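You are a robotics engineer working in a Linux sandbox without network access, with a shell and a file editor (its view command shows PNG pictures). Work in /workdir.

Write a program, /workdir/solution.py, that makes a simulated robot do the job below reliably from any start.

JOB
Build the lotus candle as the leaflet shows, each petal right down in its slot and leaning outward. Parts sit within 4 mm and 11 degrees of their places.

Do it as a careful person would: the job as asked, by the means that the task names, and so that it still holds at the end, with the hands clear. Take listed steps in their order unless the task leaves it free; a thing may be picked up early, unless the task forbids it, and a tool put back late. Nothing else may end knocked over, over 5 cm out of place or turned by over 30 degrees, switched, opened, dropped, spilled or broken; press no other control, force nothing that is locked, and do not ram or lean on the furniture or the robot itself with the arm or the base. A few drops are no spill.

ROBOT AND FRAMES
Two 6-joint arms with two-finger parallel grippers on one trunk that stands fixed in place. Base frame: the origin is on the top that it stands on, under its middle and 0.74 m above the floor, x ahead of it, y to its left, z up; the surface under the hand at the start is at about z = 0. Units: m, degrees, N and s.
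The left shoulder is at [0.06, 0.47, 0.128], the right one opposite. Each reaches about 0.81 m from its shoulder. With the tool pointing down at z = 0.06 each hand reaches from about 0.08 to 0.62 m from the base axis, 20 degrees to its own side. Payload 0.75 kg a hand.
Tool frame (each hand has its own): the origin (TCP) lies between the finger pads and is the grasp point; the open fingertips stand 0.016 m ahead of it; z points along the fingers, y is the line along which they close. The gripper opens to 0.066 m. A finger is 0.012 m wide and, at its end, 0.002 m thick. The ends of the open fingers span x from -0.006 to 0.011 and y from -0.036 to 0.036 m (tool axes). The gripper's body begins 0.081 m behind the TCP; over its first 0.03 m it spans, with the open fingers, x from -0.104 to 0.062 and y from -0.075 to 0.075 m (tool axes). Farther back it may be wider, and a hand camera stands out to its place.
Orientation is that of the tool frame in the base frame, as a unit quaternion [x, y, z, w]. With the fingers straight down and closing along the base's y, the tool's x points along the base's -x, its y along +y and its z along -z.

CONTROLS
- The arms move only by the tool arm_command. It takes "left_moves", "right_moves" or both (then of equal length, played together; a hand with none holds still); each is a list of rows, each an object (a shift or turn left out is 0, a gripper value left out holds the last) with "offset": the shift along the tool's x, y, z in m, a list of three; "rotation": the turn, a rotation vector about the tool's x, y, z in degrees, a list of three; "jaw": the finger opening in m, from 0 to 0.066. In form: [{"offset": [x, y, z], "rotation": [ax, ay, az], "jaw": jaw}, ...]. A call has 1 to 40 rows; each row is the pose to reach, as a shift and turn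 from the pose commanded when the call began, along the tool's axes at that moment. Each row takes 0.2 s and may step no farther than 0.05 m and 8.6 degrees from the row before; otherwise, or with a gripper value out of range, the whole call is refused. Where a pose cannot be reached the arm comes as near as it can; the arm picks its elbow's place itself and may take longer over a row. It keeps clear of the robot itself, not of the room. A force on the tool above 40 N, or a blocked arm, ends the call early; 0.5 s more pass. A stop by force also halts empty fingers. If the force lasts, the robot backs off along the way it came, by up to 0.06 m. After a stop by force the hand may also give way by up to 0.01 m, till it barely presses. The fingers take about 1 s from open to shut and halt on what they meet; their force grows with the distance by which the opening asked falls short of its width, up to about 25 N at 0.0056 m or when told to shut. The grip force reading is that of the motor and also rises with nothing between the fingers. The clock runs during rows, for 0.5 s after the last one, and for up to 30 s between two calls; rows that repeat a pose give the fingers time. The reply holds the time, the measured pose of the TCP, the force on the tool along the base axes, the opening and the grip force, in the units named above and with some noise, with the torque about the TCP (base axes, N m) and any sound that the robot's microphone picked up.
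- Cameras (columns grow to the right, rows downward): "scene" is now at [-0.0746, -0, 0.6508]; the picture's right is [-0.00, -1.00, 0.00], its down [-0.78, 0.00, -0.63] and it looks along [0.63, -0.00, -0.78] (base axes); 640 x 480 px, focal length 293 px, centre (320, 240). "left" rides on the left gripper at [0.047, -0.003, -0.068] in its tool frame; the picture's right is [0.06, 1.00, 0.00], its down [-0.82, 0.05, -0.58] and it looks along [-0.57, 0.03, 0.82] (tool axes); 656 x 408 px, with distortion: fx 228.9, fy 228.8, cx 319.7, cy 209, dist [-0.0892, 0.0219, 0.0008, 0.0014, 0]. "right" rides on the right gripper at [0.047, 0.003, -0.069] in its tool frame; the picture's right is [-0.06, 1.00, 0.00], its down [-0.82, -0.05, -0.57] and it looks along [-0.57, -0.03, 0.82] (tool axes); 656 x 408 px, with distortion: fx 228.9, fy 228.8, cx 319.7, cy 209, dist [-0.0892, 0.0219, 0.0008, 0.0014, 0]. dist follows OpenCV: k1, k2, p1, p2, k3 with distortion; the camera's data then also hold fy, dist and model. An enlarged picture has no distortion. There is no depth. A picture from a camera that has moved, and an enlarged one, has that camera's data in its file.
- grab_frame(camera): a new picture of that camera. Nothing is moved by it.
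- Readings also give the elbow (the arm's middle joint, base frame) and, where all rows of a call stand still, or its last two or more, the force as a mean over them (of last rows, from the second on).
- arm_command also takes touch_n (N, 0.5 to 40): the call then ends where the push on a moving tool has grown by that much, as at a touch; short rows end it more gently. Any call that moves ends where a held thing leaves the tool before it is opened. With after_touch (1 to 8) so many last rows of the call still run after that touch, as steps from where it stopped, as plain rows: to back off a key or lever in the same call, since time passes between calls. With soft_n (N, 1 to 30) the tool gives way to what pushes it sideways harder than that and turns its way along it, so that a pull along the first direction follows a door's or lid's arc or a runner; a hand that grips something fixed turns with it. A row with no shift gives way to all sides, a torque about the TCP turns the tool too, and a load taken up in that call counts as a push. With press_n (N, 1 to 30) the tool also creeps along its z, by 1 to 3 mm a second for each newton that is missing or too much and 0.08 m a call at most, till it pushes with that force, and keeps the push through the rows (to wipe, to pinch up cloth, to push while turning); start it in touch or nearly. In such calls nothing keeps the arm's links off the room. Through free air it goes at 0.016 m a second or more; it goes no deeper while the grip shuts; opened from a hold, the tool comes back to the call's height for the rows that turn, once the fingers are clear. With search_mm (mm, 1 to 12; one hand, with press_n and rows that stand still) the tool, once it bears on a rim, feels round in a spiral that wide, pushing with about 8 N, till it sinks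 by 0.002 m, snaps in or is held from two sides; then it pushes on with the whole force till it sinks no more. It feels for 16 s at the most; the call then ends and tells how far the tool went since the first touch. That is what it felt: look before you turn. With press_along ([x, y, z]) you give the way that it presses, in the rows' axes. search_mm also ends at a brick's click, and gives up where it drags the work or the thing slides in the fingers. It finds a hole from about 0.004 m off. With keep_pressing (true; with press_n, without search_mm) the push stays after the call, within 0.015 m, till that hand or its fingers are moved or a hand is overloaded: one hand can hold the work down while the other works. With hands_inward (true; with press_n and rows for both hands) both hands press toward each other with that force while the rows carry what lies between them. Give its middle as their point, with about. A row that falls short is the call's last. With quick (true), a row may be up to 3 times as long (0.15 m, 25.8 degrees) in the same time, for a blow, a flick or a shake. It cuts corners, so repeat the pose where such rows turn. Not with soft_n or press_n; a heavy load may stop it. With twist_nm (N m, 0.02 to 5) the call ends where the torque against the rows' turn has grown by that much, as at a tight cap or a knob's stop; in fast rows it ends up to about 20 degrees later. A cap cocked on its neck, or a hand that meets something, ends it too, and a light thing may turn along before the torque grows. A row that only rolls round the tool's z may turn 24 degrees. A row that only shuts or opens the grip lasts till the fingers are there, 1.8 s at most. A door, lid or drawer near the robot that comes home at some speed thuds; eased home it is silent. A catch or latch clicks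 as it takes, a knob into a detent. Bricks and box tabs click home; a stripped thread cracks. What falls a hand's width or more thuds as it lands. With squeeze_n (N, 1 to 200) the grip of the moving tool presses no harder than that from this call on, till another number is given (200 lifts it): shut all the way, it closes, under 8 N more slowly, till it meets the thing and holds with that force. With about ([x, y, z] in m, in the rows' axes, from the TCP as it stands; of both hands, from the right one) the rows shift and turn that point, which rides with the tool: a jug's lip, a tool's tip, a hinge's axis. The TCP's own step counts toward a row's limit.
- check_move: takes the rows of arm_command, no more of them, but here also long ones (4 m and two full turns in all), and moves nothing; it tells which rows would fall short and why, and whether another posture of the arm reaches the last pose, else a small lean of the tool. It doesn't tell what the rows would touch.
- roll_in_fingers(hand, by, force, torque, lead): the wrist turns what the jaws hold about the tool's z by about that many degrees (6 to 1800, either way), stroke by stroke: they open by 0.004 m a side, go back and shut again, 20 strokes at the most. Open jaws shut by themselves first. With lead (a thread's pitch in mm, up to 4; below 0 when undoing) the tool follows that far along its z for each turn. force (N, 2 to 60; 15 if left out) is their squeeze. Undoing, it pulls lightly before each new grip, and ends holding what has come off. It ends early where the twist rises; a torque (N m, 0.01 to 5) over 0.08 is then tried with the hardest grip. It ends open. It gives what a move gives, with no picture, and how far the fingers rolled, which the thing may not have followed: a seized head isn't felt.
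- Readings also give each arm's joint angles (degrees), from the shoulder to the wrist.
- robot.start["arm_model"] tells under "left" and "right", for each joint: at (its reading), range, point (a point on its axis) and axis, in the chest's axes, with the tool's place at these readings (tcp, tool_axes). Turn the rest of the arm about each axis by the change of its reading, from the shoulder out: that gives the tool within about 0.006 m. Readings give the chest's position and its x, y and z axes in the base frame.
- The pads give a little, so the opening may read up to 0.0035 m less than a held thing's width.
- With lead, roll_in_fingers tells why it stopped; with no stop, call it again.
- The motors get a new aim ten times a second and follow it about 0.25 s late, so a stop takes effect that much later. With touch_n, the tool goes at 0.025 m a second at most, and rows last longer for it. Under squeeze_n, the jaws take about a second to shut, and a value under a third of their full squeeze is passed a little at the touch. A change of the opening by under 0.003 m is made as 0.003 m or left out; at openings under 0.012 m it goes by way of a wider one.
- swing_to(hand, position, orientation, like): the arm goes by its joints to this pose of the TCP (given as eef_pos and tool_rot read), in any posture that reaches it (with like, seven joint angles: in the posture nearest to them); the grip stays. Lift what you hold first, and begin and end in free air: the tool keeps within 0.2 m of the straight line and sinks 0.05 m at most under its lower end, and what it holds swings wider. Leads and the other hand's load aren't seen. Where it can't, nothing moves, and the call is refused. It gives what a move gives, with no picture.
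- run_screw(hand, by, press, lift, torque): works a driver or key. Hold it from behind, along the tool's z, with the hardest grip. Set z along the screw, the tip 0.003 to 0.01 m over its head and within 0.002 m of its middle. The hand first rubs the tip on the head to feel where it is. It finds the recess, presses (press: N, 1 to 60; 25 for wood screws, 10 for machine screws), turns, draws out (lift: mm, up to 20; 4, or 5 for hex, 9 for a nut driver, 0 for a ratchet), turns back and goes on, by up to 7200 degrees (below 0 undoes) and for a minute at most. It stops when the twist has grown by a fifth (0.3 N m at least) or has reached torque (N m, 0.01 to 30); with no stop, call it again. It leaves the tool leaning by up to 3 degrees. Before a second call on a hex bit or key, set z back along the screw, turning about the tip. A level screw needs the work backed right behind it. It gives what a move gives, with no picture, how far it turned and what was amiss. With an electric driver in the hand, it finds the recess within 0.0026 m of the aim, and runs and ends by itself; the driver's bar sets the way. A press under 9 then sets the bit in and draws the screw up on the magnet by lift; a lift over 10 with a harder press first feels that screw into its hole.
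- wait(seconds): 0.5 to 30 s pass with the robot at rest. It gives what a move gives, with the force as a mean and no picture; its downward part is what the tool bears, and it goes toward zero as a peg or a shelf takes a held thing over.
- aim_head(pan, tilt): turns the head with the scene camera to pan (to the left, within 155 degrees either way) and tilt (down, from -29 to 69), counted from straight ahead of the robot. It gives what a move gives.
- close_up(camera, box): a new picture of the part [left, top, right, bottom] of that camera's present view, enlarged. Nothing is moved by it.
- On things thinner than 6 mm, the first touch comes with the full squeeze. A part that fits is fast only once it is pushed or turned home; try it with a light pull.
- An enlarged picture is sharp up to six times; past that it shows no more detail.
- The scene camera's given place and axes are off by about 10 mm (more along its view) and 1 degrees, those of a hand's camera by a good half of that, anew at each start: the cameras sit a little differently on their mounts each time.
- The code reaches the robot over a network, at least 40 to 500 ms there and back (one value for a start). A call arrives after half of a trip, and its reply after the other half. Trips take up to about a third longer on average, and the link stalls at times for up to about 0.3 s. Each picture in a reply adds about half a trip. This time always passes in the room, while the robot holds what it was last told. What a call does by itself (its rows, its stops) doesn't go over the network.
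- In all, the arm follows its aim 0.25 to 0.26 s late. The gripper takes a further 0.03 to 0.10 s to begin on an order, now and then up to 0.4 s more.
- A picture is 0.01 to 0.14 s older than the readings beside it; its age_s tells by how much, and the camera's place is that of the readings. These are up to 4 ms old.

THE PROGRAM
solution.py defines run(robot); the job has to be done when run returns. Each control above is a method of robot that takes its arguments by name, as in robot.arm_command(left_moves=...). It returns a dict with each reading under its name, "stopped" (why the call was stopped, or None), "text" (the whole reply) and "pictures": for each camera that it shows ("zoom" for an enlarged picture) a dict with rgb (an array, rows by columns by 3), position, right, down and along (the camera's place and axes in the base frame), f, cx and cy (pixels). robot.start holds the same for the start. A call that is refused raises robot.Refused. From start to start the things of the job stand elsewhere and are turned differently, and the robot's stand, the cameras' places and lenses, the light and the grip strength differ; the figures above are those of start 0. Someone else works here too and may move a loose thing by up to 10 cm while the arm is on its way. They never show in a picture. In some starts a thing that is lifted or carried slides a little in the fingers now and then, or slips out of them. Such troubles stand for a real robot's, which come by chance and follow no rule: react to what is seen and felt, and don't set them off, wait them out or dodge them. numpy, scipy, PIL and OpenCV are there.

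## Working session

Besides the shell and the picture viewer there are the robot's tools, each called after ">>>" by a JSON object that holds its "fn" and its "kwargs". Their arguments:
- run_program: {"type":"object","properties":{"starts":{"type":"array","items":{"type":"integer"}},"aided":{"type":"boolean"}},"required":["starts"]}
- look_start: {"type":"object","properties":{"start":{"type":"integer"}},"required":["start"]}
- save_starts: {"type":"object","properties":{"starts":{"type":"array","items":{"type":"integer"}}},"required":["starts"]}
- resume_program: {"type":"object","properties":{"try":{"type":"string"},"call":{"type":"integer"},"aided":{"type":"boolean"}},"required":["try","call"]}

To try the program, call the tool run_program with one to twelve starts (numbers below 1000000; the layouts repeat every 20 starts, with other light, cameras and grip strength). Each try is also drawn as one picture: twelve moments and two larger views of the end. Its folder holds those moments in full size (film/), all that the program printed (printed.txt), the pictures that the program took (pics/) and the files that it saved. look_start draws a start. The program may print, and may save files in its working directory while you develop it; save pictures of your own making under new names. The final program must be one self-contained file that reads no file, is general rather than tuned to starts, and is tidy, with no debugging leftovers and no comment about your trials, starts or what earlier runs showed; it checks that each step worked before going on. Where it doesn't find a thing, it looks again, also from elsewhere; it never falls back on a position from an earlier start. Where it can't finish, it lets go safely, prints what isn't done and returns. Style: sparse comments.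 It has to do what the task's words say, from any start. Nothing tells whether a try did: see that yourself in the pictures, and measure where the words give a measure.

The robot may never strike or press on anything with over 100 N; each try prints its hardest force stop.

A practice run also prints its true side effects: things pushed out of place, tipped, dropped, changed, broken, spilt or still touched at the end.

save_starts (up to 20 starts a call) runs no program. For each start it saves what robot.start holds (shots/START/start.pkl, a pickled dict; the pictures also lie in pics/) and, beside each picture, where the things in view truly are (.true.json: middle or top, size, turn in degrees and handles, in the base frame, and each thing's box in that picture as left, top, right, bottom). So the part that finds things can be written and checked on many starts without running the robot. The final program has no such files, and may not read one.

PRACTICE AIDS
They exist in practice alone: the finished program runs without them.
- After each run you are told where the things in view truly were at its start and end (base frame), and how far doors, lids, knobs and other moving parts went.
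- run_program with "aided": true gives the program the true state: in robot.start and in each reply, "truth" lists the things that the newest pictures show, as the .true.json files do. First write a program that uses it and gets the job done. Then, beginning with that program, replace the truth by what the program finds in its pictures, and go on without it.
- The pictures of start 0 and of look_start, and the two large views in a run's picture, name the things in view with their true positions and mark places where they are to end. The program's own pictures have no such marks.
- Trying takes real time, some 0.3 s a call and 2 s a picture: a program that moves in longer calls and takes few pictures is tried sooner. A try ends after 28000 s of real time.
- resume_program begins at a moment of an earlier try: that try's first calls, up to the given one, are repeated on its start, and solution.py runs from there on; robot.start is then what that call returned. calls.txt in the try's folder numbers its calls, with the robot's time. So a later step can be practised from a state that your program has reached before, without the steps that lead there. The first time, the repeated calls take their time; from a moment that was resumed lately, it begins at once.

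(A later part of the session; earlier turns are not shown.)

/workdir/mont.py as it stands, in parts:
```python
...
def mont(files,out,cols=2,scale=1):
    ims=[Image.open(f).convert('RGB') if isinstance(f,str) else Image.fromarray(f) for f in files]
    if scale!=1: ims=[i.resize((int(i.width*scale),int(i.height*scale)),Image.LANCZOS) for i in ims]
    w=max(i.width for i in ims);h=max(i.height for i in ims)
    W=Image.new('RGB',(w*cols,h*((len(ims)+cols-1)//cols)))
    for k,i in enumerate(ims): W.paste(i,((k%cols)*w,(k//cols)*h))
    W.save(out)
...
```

```bash
cd /workdir && cat src/base.py src/arm.py src/calib.py src/e4.py src/e4run.py
```

```text
# ---------------------------------------------------------------- the lotus base

RINGS = {"blue": (8, 69 * MM, 26 * MM, 22.5 * DEG), "pink": (6, 47 * MM, 39 * MM, 0.0),
         "white": (4, 27 * MM, 52 * MM, 45 * DEG)}
TIERS = [(109 * MM, 9 * MM), (80.8 * MM, 26 * MM), (58 * MM, 39 * MM), (36 * MM, 52 * MM)]
SLOT_HALF = np.array([2.7, 8.4]) * MM
CHAMFER = 1.53 * MM
HOLE_RADIUS = 16.4 * MM


def slot_pose(kind, index):
    """Mouth of a slot in the base's frame, x pointing outward."""
    count, radius, top, phase = RINGS[kind]
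    return rz(phase + 2 * math.pi * index / count) @ shift(radius, 0, top)


def circle(count):
    angles = np.arange(count) * 2 * math.pi / count
    return np.c_[np.cos(angles), np.sin(angles), np.zeros(count)]


def level_tangents(outward):
    return np.cross([0, 0, 1.0], outward)


class BaseModel:
    def __init__(self):
        mouth, outward = [], []
        for side in (1, -1):
            for y in np.linspace(-6.5, 6.5, 5) * MM:
                mouth.append([side * SLOT_HALF[0], y, 0])
                outward.append([side, 0, 0])
            for x in (-1.3 * MM, 1.3 * MM):
                mouth.append([x, side * SLOT_HALF[1], 0])
                outward.append([0, side, 0])
        self.slots = [(kind, i) for kind in RINGS for i in range(RINGS[kind][0])]
        poses = [slot_pose(*slot) for slot in self.slots]
        walls = np.vstack([apply(T, mouth) for T in poses] + [circle(32) * HOLE_RADIUS + [0, 0, TIERS[-1][1]]])
        self.outward = np.vstack([np.array(outward) @ T[:3, :3].T for T in poses] + [circle(32)])
        bevel = np.r_[np.full(len(walls) - 32, CHAMFER), np.full(32, 1.02 * MM)][:, None]
        self.upper = walls + self.outward * bevel
        self.lower = walls - bevel * [0, 0, 1]
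        self.owner = np.r_[np.repeat(np.arange(len(poses)), len(mouth)), np.full(32, len(poses))]
        self.filled = set()

    def in_sight(self, view, pose, points):
        eye = apply(inv(pose), view.pose[:3, 3])
        seen = view.shows(view.project(points, pose))
        for radius, top in TIERS[2:]:
            way = (top - points[:, 2]) / (eye[2] - points[:, 2])
            above = points + (eye - points) * way[:, None]
            seen &= (way < 1e-4) | (np.hypot(above[:, 0], above[:, 1]) > radius + MM)
        return seen

    def mouths(self, view, pose):
        free = ~np.isin(self.owner, [i for i, slot in enumerate(self.slots) if slot in self.filled])
        keep = free & self.in_sight(view, pose, self.upper)
        return self.upper[keep], self.lower[keep], self.outward[keep]

    def rim(self, view, pose):
        outward = circle(72)
        near = outward @ apply(inv(pose), view.pose[:3, 3]) > TIERS[1][0]
        points = outward * TIERS[1][0] + np.outer(np.where(near, TIERS[0][1], TIERS[1][1] - 0.3 * MM), [0, 0, 1])
        keep = self.in_sight(view, pose, points)
        return points[keep], outward[keep]

    def outline(self, view, pose):
        upper, lower, outward = self.mouths(view, pose)
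        rim, away = self.rim(view, pose)
        outward = np.vstack([outward, away])
        at, normals = view.across(pose, np.vstack([(upper + lower) / 2, rim]), level_tangents(outward), outward)
        return at, normals, -np.log(view.rgb[..., 2] + 15) * 0.6

    def match(self, view, pose, reach, fine):
        steps = search_steps(reach)
        half = max(0.7, (steps[1] - steps[0]) * 0.6)
        upper, lower, outward = self.mouths(view, pose)
        at, normals = view.across(pose, upper, level_tangents(outward), outward)
        below = view.project(lower, pose)
        light = view.rgb[..., 1] if fine else np.log(view.rgb[..., 1] + 10)
        rises = [view.profile(light, p, normals, steps + half) - view.profile(light, p, normals, steps - half)
                 for p in (at, below)]
        if fine:
            apart = np.sum((at - below) * normals, axis=1) > 2.2
            (first, high), (second, deep) = best_step(rises[0], steps), best_step(rises[1], steps)
            weights = np.r_[np.clip(high / 10 - 0.3, 0, 1), np.clip(deep / 10 - 0.3, 0, 1)]
        else:
            apart = np.ones(len(at), bool)
            first, high = best_step(sum(np.sqrt(np.maximum(rise, 0)) for rise in rises), steps)
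            second, weights = first, np.tile(np.clip(high - 0.3, 0, 0.5), 2)
        beside = share_of("green", view.read(view.rgb, at + normals * (first[:, None] + 2.5)), view.cast)
        keep = np.tile(apart | (apart.mean() < 0.3 if len(at) else False), 2)
        parts = [(np.vstack([upper, lower])[keep], np.vstack([at, below])[keep], np.vstack([normals, normals])[keep],
                  np.r_[first, second][keep], (weights * np.tile(beside > 0.5, 2))[keep])]
        rim, outward = self.rim(view, pose)
        at, normals = view.across(pose, rim, level_tangents(outward), outward)
        inner, outer = (view.profile(view.rgb, at, normals, steps + side * half) for side in (-1, 1))
        green = share_of("green", view.profile(view.rgb, at, normals, steps - half - 2), view.cast)
        offsets, high = best_step((outer - inner)[..., 2] * (green > 0.5), steps)
        parts.append((rim, at, normals, offsets, np.clip(high / 20 - 0.3, 0, 0.4)))
        return Edges(view, *(np.concatenate(column) for column in zip(*parts)))

    def colour_cast(self, view, pose):
        points = circle(60) * 78 * MM + [0, 0, TIERS[1][1]]
        points = np.vstack([points, circle(30) * 20 * MM + [0, 0, TIERS[3][1]]])
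        colours = view.read(view.rgb, view.project(points[self.in_sight(view, pose, points)], pose))
        return np.median(hue_of(colours, (-0.115, -0.195)), axis=1)


def rough_cast(rgb):
    """White balance from the brightest pale surfaces."""
    colours = cv2.blur(rgb.astype(np.float32), (5, 5))[::3, ::3].reshape(-1, 3)
    pale = colours.min(1)
    return np.median(hue_of(colours[(pale > np.percentile(pale, 93)) & (colours.max(1) < 256)], (0.0, 0.0)), axis=1)


# ---------------------------------------------------------------- moving an arm

ROW_SHIFT, ROW_TURN = 0.046, 8.2 * DEG
JAW_OPEN = 0.066


class Stopped(Exception):
    """A call ended early, on force or because something left the fingers."""


class Arm:
    """Moves in true joint angles: the readings plus their calibrated offsets."""

    def __init__(self, link, side):
        self.link, self.side = link, side
        self.kin = Kinematics(link.reading, side)
        self.offset = np.zeros(6)
        at = np.array(link.robot.start["arm_model"][side]["at"])[JOINTS] * DEG
        self.mount = inv(self.kin.forward(at)) @ given_pose(link.robot.start["pictures"][side])
        self.given_mount = self.mount.copy()
        self.cast = np.zeros(2)
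        self.command = self.read
        self.learned = np.zeros((2, 6))
        self.jaw = JAW_OPEN

    @property
    def read(self):
        return self.kin.measured(self.link.reading, self.side)

    @property
    def q(self):
        return self.read + self.offset

    @property
    def pose(self):
        return self.kin.forward(self.q)

    @property
    def opening(self):
        return self.link.reading[self.side + "_opening"]

    def read_for(self, picture):
        """The joint readings at which this hand's camera took a picture."""
        q = self.read
        T, goal = self.kin.forward(q), given_pose(picture) @ inv(self.given_mount)
        weights = np.r_[[1 / (0.1 * MM)] * 3, [1 / (0.02 * DEG)] * 3]
        miss = np.r_[goal[:3, 3] - T[:3, 3], to_vector(goal @ inv(T))[3:]] * weights
        J = self.kin.jacobian(q) * weights[:, None]
        return q + np.linalg.solve(J.T @ J + np.eye(6) / (0.2 * DEG) ** 2, J.T @ miss)

    def solve(self, pose, margin=1.5 * DEG):
        q = self.kin.inverse(pose)
        if q is None:
            return None
        q[5] = self.offset[5] + wrap(q[5] - self.offset[5])
        return q if self.allows(q, margin) else None

    def allows(self, q, margin=1.5 * DEG):
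        return q is not None and self.kin.margin(q - self.offset) > margin and q[4] > 12 * DEG and q[2] > 20 * DEG + margin

    def lead(self, q, way):
        """How far the command must be from q for the joints to hold there, or to move that way."""
        frames = self.kin.frames(q)
        axes = self.kin.axes(frames)
        masses = [(1, 0.55, frames[2]), (2, 1.1, frames[3]), (4, 1.0, frames[5] @ shift(x=0.09))]
        load = np.zeros(6)
        for last, mass, T in masses:
            for j in range(1, last + 1):
                arm = T[:3, 3] - frames[j][:3, 3]
                load[j] += mass * (arm[0] * axes[j, 1] - arm[1] * axes[j, 0])
        sag = -load * np.array([0, 1.13, 0.7, 2.5, 2.5, 0]) * DEG
        friction = np.array([0.15, 0.55, 0.42, 0.16, 0.18, 0.2]) * DEG + np.array([0, 0.42, 0, 0, 0, 0]) * np.abs(sag)
        up, down = sag + friction + self.learned[0], sag - friction + self.learned[1]
        return (up + down) / 2 + way * (up - down) / 2

    def swing(self, q):
        """Goes to q by an absolute command, so that the commanded pose is known again."""
        command = q - self.offset + self.lead(q, np.zeros(6))
        T = self.kin.forward(command)
        self.link.call("swing_to", hand=self.side, position=T[:3, 3].tolist(),
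                       orientation=Rotation.from_matrix(T[:3, :3]).as_quat().tolist(),
                       like=np.insert(command / DEG, 2, 0.0).tolist())
        self.command = command

    def send(self, commands, jaws, **options):
        """Plays joint commands as rows, in as many calls as that takes."""
        poses = [self.kin.forward(c) for c in commands]
        while poses:
            origin = inv(self.kin.forward(self.command))
            rows = []
            for pose, jaw in zip(poses[:40], jaws):
                v = to_vector(origin @ pose)
                if norm(v[3:]) > 172 * DEG:
                    break
                rows.append({"offset": v[:3].tolist(), "rotation": (v[3:] / DEG).tolist()})
                if jaw is not None:
                    rows[-1]["jaw"] = self.jaw = float(jaw)
            reply = self.link.call("arm_command", **{self.side + "_moves": rows}, **options)
            self.command = commands[len(rows) - 1]
            poses, commands, jaws = poses[len(rows):], commands[len(rows):], jaws[len(rows):]
            if reply["stopped"]:
                self.command = self.read + self.lead(self.q, np.zeros(6))
                raise Stopped(reply["stopped"])

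    def follow(self, path, jaw=None, pace=1.0, hold=1, learn=True, **options):
        """Runs through joint waypoints at a share of the top speed and leaves the joints unstrained."""
        start = self.q
        points = timed(self.kin, [start] + list(path), pace)
        commands, way = [], np.zeros(6)
        for before, q in zip([start] + points, points):
            step = q - before
            way = np.where(np.abs(step) > 0.003 * DEG, np.sign(step), way)
            if len(path) == 1:
                way = np.clip((path[0] - start) / (0.06 * DEG), -1, 1)
            commands.append(q - self.offset + self.lead(q, way))
        goal = points[-1]
        commands += [commands[-1]] * hold + [goal - self.offset + self.lead(goal, np.zeros(6))]
        commands = within_row_limits(self.kin, self.command, commands)
        self.send(commands, [jaw] * len(commands), **options)
        if learn:
            miss = np.clip(goal - self.q, -0.6 * DEG, 0.6 * DEG)
            for j in np.flatnonzero(np.abs(way) > 0.9):
                self.learned[int(way[j] < 0), j] += 0.25 * miss[j]
            self.learned = np.clip(self.learned, -0.8 * DEG, 0.8 * DEG)

    def line(self, goal, start=None):
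        """Joint waypoints along the straight way to a tool pose, or None."""
        q = self.q if start is None else start
        origin = self.kin.forward(q)
        far, turned = gap(origin, goal)
        count = int(max(far / 0.012, turned / (6 * DEG))) + 1
        path = []
        for i in range(1, count + 1):
            q = self.kin.inverse(blend(origin, goal, i / count), q)
            if not self.allows(q, 0.3 * DEG):
                return None
            path.append(q)
        return path


def row_share(A, B):
    far, turned = gap(A, B)
    return max(far / ROW_SHIFT, turned / ROW_TURN)


def timed(kin, path, pace):
    """One point a row along the joint path, easing in and out."""
    fine = [path[0]]
    for a, b in zip(path, path[1:]):
        count = int(np.abs(b - a).max() / (8 * DEG)) + 1
        fine += [a + (b - a) * i / count for i in range(1, count + 1)]
    poses = [kin.forward(q) for q in fine]
    costs = [max(row_share(A, B), np.abs(b - a).max() / (12 * DEG), 1e-6)
             for A, B, a, b in zip(poses, poses[1:], fine, fine[1:])]
    clock = np.r_[0, np.cumsum(costs)] / (0.9 * pace)
    count = int(math.ceil(clock[-1] + (1.0 if clock[-1] > 1 else 0.0)))
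    speeds = np.ones(count)
    if count > 2:
        speeds[0], speeds[-1] = 0.6, 0.4
    times = np.cumsum(speeds) / speeds.sum() * clock[-1]
    return list(np.array([np.interp(times, clock, column) for column in np.array(fine).T]).T)


def within_row_limits(kin, start, commands):
    out = []
    for before, command in zip([start] + commands, commands):
        count = int(row_share(kin.forward(before), kin.forward(command)) / 1.02) + 1
        count += count > 1
        out += [before + (command - before) * i / count for i in range(1, count + 1)]
    return out


class Link:
    """The robot and its newest readings."""

    def __init__(self, robot):
        self.robot = robot
        self.reading = robot.start

    def call(self, name, **arguments):
        reply = getattr(self.robot, name)(**arguments)
        if "time_s" in reply:
            self.reading = reply
        return reply


# ---------------------------------------------------------------- calibration

class Calibration:
    """Finds joint offsets and camera mounts from sightings of the base."""

    def __init__(self, arms, base):
        self.arms = arms
        self.places = [np.array([base[0, 3], base[1, 3], heading(base)])]
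        self.guesses = [self.places[0].copy()]
        self.sightings = []
        self.errors = {side: np.zeros(12) for side in arms}

    @staticmethod
    def pose_of(place):
        return shift(place[0], place[1]) @ rz(place[2])

    @property
    def base(self):
        return self.pose_of(self.places[-1])

    def base_moved(self, base):
        self.places.append(np.array([base[0, 3], base[1, 3], heading(base)]))
        self.guesses.append(self.places[-1].copy())

    def add(self, arm, view, fit):
        floor = np.diag(np.r_[[0.25 * MM] * 3, [0.06 * DEG] * 3] ** 2)
        spread = np.linalg.inv(fit.information + np.eye(6)) + floor
        self.sightings.append((arm, view.joints, inv(view.pose) @ fit.pose,
                               np.linalg.cholesky(np.linalg.inv(spread)).T, len(self.places) - 1))
        self.solve()

    def miss(self, sighting, x):
        arm, read, seen, weight, _ = sighting
        camera = arm.kin.forward(read + x[:6]) @ arm.given_mount @ to_pose(x[6:12])
        return weight @ to_vector(inv(self.pose_of(x[12:])) @ camera @ seen)

    def solve(self):
        sides = list(self.arms)
        spreads = np.r_[np.tile(np.r_[np.array([1.5, 1, 1, 3, 2, 2]) * DEG, [4 * MM] * 3, [0.5 * DEG] * 3], 2),
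                        np.tile([0.02, 0.02, 5 * DEG], len(self.places))]
        expected = np.r_[np.zeros(24), np.concatenate(self.guesses)]
        x = np.concatenate([self.errors[side] for side in sides] + self.places)
        for sweep in range(3):
            H, g = np.diag(spreads ** -2.0), (x - expected) / spreads ** 2
            for sighting in self.sightings:
                own = np.r_[np.arange(12) + 12 * sides.index(sighting[0].side), np.arange(3) + 24 + 3 * sighting[4]]
                miss = self.miss(sighting, x[own])
                J = np.array([(self.miss(sighting, x[own] + d) - miss) / 1e-6 for d in np.eye(15) * 1e-6]).T
                w = 1 / (1 + (miss @ miss / 30 if sweep else 0))
                H[np.ix_(own, own)] += w * J.T @ J
                g[own] += w * J.T @ miss
            x = x - np.linalg.solve(H, g)
        self.places = list(x[24:].reshape(-1, 3))
        for i, side in enumerate(sides):
            arm = self.arms[side]
            self.errors[side] = x[12 * i:12 * i + 12]
            arm.offset = self.errors[side][:6]
            arm.mount = arm.given_mount @ to_pose(self.errors[side][6:])

import pickle
LOG=[]
DOWN=ry(math.pi)
def tool(p,yaw=0,pitch=0,roll=0):
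    return shift(*p)@rz(yaw*DEG)@DOWN@ry(pitch*DEG)@rx(roll*DEG)
def shot(link,arm,box,tag=''):
    p=link.call('close_up',camera=arm.side,box=box)['pictures']['zoom']
    read=arm.read_for(p)
    v=View(p,arm.kin.forward(read+arm.offset)@arm.mount,arm.cast,read)
    LOG.append(dict(tag=tag,p=p,pose=v.pose,side=arm.side,read=read,tools={h:a.pose for h,a in ARMS.items()},cast=arm.cast,open={h:a.opening for h,a in ARMS.items()}))
    return v
def aim(arm,point,yaw,pitch,far):
    T=tool([0,0,0],yaw,pitch); C=T@arm.mount
    ray=C[:3,:3]@unit(np.array([0,-0.33,1]))
    return moved(T,np.array(point)-ray*far-C[:3,3])
def go(arm,T,pace=1):
    q=arm.solve(T)
    if q is None: print('no ik',T[:3,3]); return False
    arm.follow([q],pace=pace); return True
def views(arm,point,count,far,low,seed=0):
    rng=np.random.default_rng(seed);C=[]
    for i in range(3000):
        lean=to_pose(np.r_[0,0,0,rng.uniform(-35,35,2)*DEG,0]); T=lean@tool([0,0,0],rng.uniform(-180,180)); Cm=T@arm.mount
        ray=Cm[:3,:3]@unit(np.array([0,-0.33,1])); T=moved(T,np.array(point)-ray*rng.uniform(*far)-Cm[:3,3])
        q=arm.solve(T,5*DEG);B=apply(T,[[x,y,z] for x in(-.105,.062) for y in(-.075,.075) for z in(-.08,-.14)])
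        if q is None or ray[2]>-.55 or T[2,3]<low or B[:,2].min()<.10 or B[:,0].max()>.5: continue
        C.append((q,T))
    if not C: print('no views',point); return []
    Q=np.array([c[0] for c in C])*[1,1,1,1.5,1.5,.7];idx=[0]
    while len(idx)<count: idx.append(np.min([np.linalg.norm(Q-Q[i],axis=1) for i in idx],0).argmax())
    return [C[i][1] for i in sorted(idx,key=lambda i:Q[i,5])]
def via(arm,T):
    a=arm.q;b=arm.solve(T)
    for up in(0,.03,.06):
        path=[a+(b-a)*s for s in np.linspace(0,1,12)[1:]]
        if min(arm.kin.forward(q)[2,3] for q in path)>.095 : break
        mid=(a+b)/2;mid[1]-=12*DEG; arm.follow([mid]); a=arm.q
    arm.follow([b])
def report(arm,T):
    d=T[:3,3]-arm.pose[:3,3]; return d*1e3
ARMS={}
def setup(robot,sides=('left','right')):
    np.set_printoptions(precision=2,suppress=True,linewidth=200,sign=' ',floatmode='fixed')
    link=Link(robot); ARMS.update({h:Arm(link,h) for h in('left','right')}); arms=ARMS
    b=[t for t in robot.start['truth'] if t['name']=='lotus base'][0]
    cal=Calibration(arms,shift(*b['centre'][:2])@rz((b['yaw']+90)*DEG)); model=BaseModel()
    for h,sg in(('left',1),('right',-1)): arms[h].swing(arms[h].solve(tool([0.25,sg*0.42,0.22])))
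    for h in sides:
        sg=1 if h=='left' else -1
        arm=arms[h]
        for n,T in enumerate(views(arm,cal.base[:3,3]+[0,0,.04],8,(.15,.24),.11)):
            via(arm,T)
            v=shot(link,arm,[100,0,556,284],'cal'); t=time.time()
            if n==0:
                v.cast=arm.cast=rough_cast(LOG[-1]['p']['rgb'])
            tries=[slide(model,v,cal.base@rz(a*DEG),35 if n<3 else 8) for a in ((-8,-4,0,4,8) if n<3 else (0,))]
            P,s=max(tries,key=lambda t:t[1])
            fit=align(model,[v],P,Prior(P,20,6),[8,6,6,5,4,3,2,1,.6,.4] if n<2 else [4,3,2,1,.6,.4])
            e=to_vector(inv(cal.base)@fit.pose); t1=time.time()
            if n==0: print('cast',arm.cast,model.colour_cast(v,fit.pose)); arm.cast=model.colour_cast(v,fit.pose)
            if fit.score>.5: cal.add(arm,v,fit)
            if n in(0,7):print(h,n,round(s,2),round(fit.score,2),fit.count,e[:3]*1e3,e[3:]/DEG,arm.offset/DEG,round(t1-t,2),round(time.time()-t1,2))
        go(arm,tool([0.25,sg*0.42,0.22]))
    print(cal.places,b)
    return link,arms,cal,model
def dump(arms,cal,robot):
    pickle.dump(dict(log=LOG,start=robot.start,base=cal.base,offset={h:a.offset for h,a in arms.items()},mount={h:a.mount for h,a in arms.items()}),open('log.pkl','wb'))
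def around(arm,v,point,r):
    u=(v:=None) or None
def box_at(arm,point,r):
    P=apply(inv(arm.pose@arm.mount),point); x=P[:2]/P[2]; r2=x@x; x=x*(1-.0892*r2+.0219*r2*r2)
    u=x*228.9+[319.7,209]; h=min(max(r/P[2]*229,36),200); w=h*656/408
    l=np.clip(u[0]-w,0,656-2*w);t=np.clip(u[1]-h,0,408-2*h)
    return [int(l),int(t),int(l+2*w),int(t+2*h)]
def run(robot):
    link,arms,cal,model=setup(robot)
    try: main(link,arms,cal,model)
    finally: dump(arms,cal,robot)
def main(link,arms,cal,model):
    rng=np.random.default_rng(0)
    for h,sg in(('left',1),('right',-1)):
        arm=arms[h]
        for k in range(5):
            T=tool(cal.base[:3,3]+[rng.uniform(-.07,0),sg*rng.uniform(.03,.08),.11],sg*rng.uniform(-150,60))
            if not go(arm,T): continue
            out=[report(arm,T)]
            T=moved(T,[0,0,-.025]); arm.follow(arm.line(T),pace=.3); out.append(report(arm,T))
            for i in range(3):
                go(arm,T); out.append(report(arm,T))
            T=moved(T,[0,0,-.005]); arm.follow(arm.line(T),pace=.06); out.append(report(arm,T))
            link.call('wait',seconds=2); out.append(report(arm,T))
            print(h,*[np.round(o,1).tolist() for o in out])
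        print(arm.learned/DEG)
        go(arm,tool([0.25,sg*0.42,0.22]))
    for h,tag,pt in[('left','blue',[.287,.186,.04]),('left','loose',[.224,.263,.005]),('right','pink',[.247,-.214,.042]),('right','white',[.381,-.21,.04]),('right','candle',[.16,-.075,.04])]:
        arm=arms[h]
        for T in views(arm,pt,10,(.12,.17),.10):
            via(arm,T); shot(link,arm,box_at(arm,pt,.07 if tag=='candle' else .05),tag)
        go(arm,tool([0.25,0.42*(1 if h=='left' else -1),0.22]))
    # gripper seen by the other hand
    L,Rr=arms['left'],arms['right']
    T=shift(.2,-.2,.25)@rz(75*DEG)@DOWN@ry(-55*DEG); 
    if go(Rr,T):
        for yaw in(-90,-45,0,45,90):
            if go(L,tool([.3,.13,.14],yaw)): shot(link,Rr,[0,0,656,408],'grip')
    for yaw,jaw in((0,.04),(0,.031),(0,0)):
        L.follow([L.solve(tool([.3,.13,.14],yaw-15))],jaw=jaw,hold=6); shot(link,Rr,[150,0,506,222],'grip'); shot(link,L,[200,80,440,230],'finger')
```

View /workdir/start0/pics/000_scene.png

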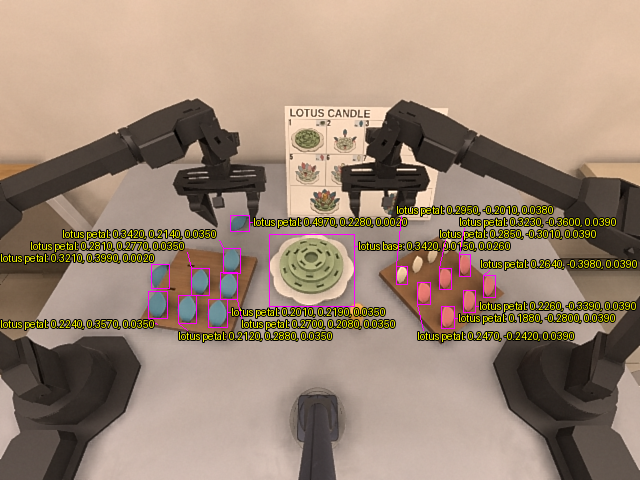

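```bash
cd /workdir && cat mont.py && python3 -c "
import pickle,numpy as np
from mont import mont
d=pickle.load(open('runs/010_start5/log.pkl','rb'))
for tag in ['blue','pink','white','candle']:
    L=[e for e in d['log'] if e['tag']==tag]
    print(tag,[(e['p']['rgb'].shape,round(e['p']['f'])) for e in L][:3])
    mont('v/'+tag+'.png',3,0.8,[e['p']['rgb'] for e in L[:9]])
"; ls v
```

```text
import sys
from PIL import Image
def mont(files,out,cols=2,scale=1):
    ims=[Image.open(f).convert('RGB') if isinstance(f,str) else Image.fromarray(f) for f in files]
    if scale!=1: ims=[i.resize((int(i.width*scale),int(i.height*scale)),Image.LANCZOS) for i in ims]
    w=max(i.width for i in ims);h=max(i.height for i in ims)
    W=Image.new('RGB',(w*cols,h*((len(ims)+cols-1)//cols)))
    for k,i in enumerate(ims): W.paste(i,((k%cols)*w,(k//cols)*h))
    W.save(out)
if __name__=='__main__':
    mont(sys.argv[4:],sys.argv[1],int(sys.argv[2]),float(sys.argv[3]))
blue [((412, 656, 3), 569), ((412, 656, 3), 616), ((412, 656, 3), 612)]
a.png
all0.png
all1.png
b.pngTraceback (most recent call last):
  File "<string>", line 8, in <module>
    mont('v/'+tag+'.png',3,0.8,[e['p']['rgb'] for e in L[:9]])
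    ~~~~^^^^^^^^^^^^^^^^^^^^^^^^^^^^^^^^^^^^^^^^^^^^^^^^^^^^^^
  File "/workdir/mont.py", line 4, in mont
    ims=[Image.open(f).convert('RGB') if isinstance(f,str) else Image.fromarray(f) for f in files]
         ~~~~~~~~~~^^^
    fp = builtins.open(filename, "rb")
IsADirectoryError: [Errno 21] Is a directory: 'v'
```

```bash
cd /workdir && python3 -c "
import pickle,numpy as np
from mont import mont
d=pickle.load(open('runs/010_start5/log.pkl','rb'))
for tag in ['blue','pink','white','candle']:
    L=[e for e in d['log'] if e['tag']==tag]
    print(tag,[(e['p']['rgb'].shape,round(e['p']['f'])) for e in L][:3])
    mont([e['p']['rgb'] for e in L[:9]],'v/'+tag+'.png',3,0.9)
"
```

```text
blue [((412, 656, 3), 569), ((412, 656, 3), 616), ((412, 656, 3), 612)]
pink [((412, 656, 3), 569), ((412, 656, 3), 564), ((412, 656, 3), 581)]
white [((412, 656, 3), 576), ((412, 656, 3), 611), ((412, 656, 3), 582)]
candle [((412, 656, 3), 414), ((412, 656, 3), 429), ((412, 656, 3), 431)]
```

View /workdir/v/blue.png

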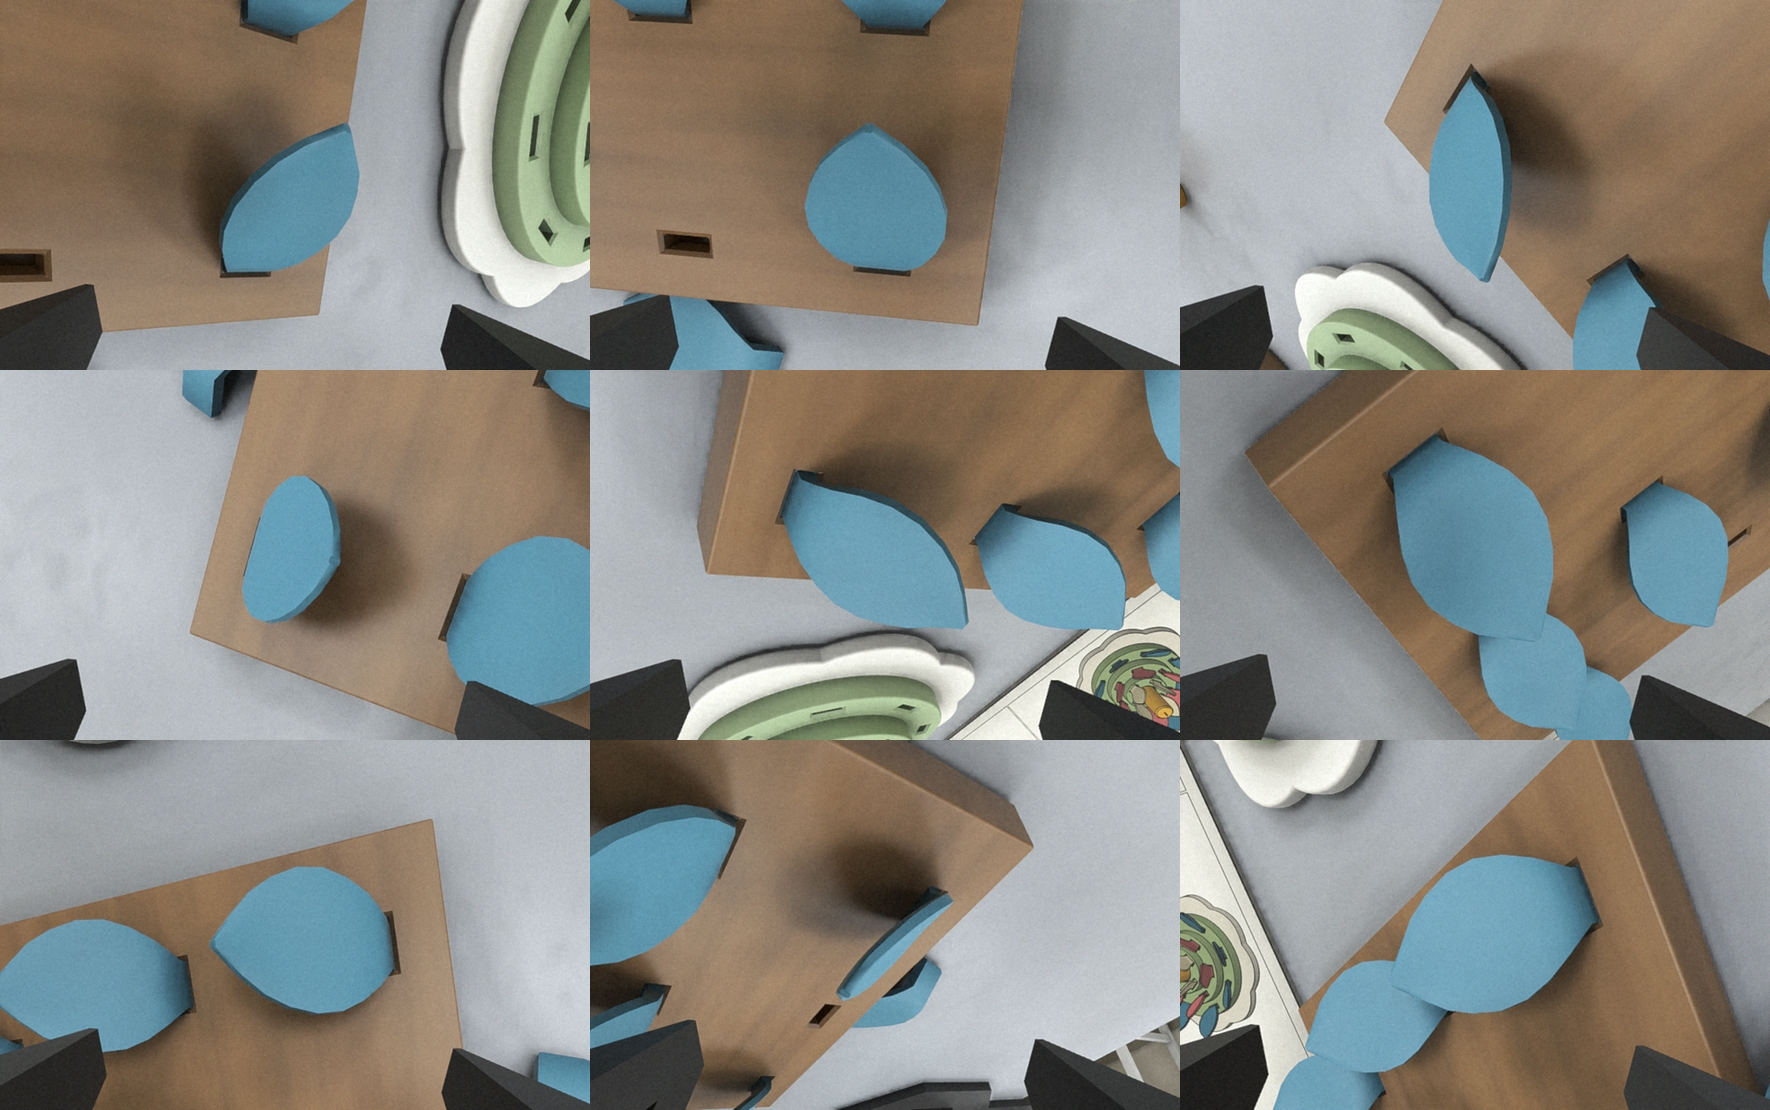

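```bash
cd /workdir && python3 -c "
import pickle,numpy as np,cv2
from mont import mont
d=pickle.load(open('runs/010_start5/log.pkl','rb'))
L=[e['p']['rgb'] for e in d['log'] if e['tag']=='blue']
def c(i,x,y,r=130): 
    a=L[i][max(y-r,0):y+r,max(x-r,0):x+r]; return np.clip(cv2.resize(a,None,fx=2.3,fy=2.3,interpolation=cv2.INTER_CUBIC)*1.3,0,255).astype(np.uint8)
mont([c(2,330,195),c(4,320,200),c(7,340,200),c(5,330,190),c(8,350,215),c(3,325,200)],'v/a.png',3,1)
"; python3 -c "
from PIL import Image
print(Image.open('/workdir/runs/003_start0/pics/011_zoom.png').size)"
```

```text
(640, 480)
```

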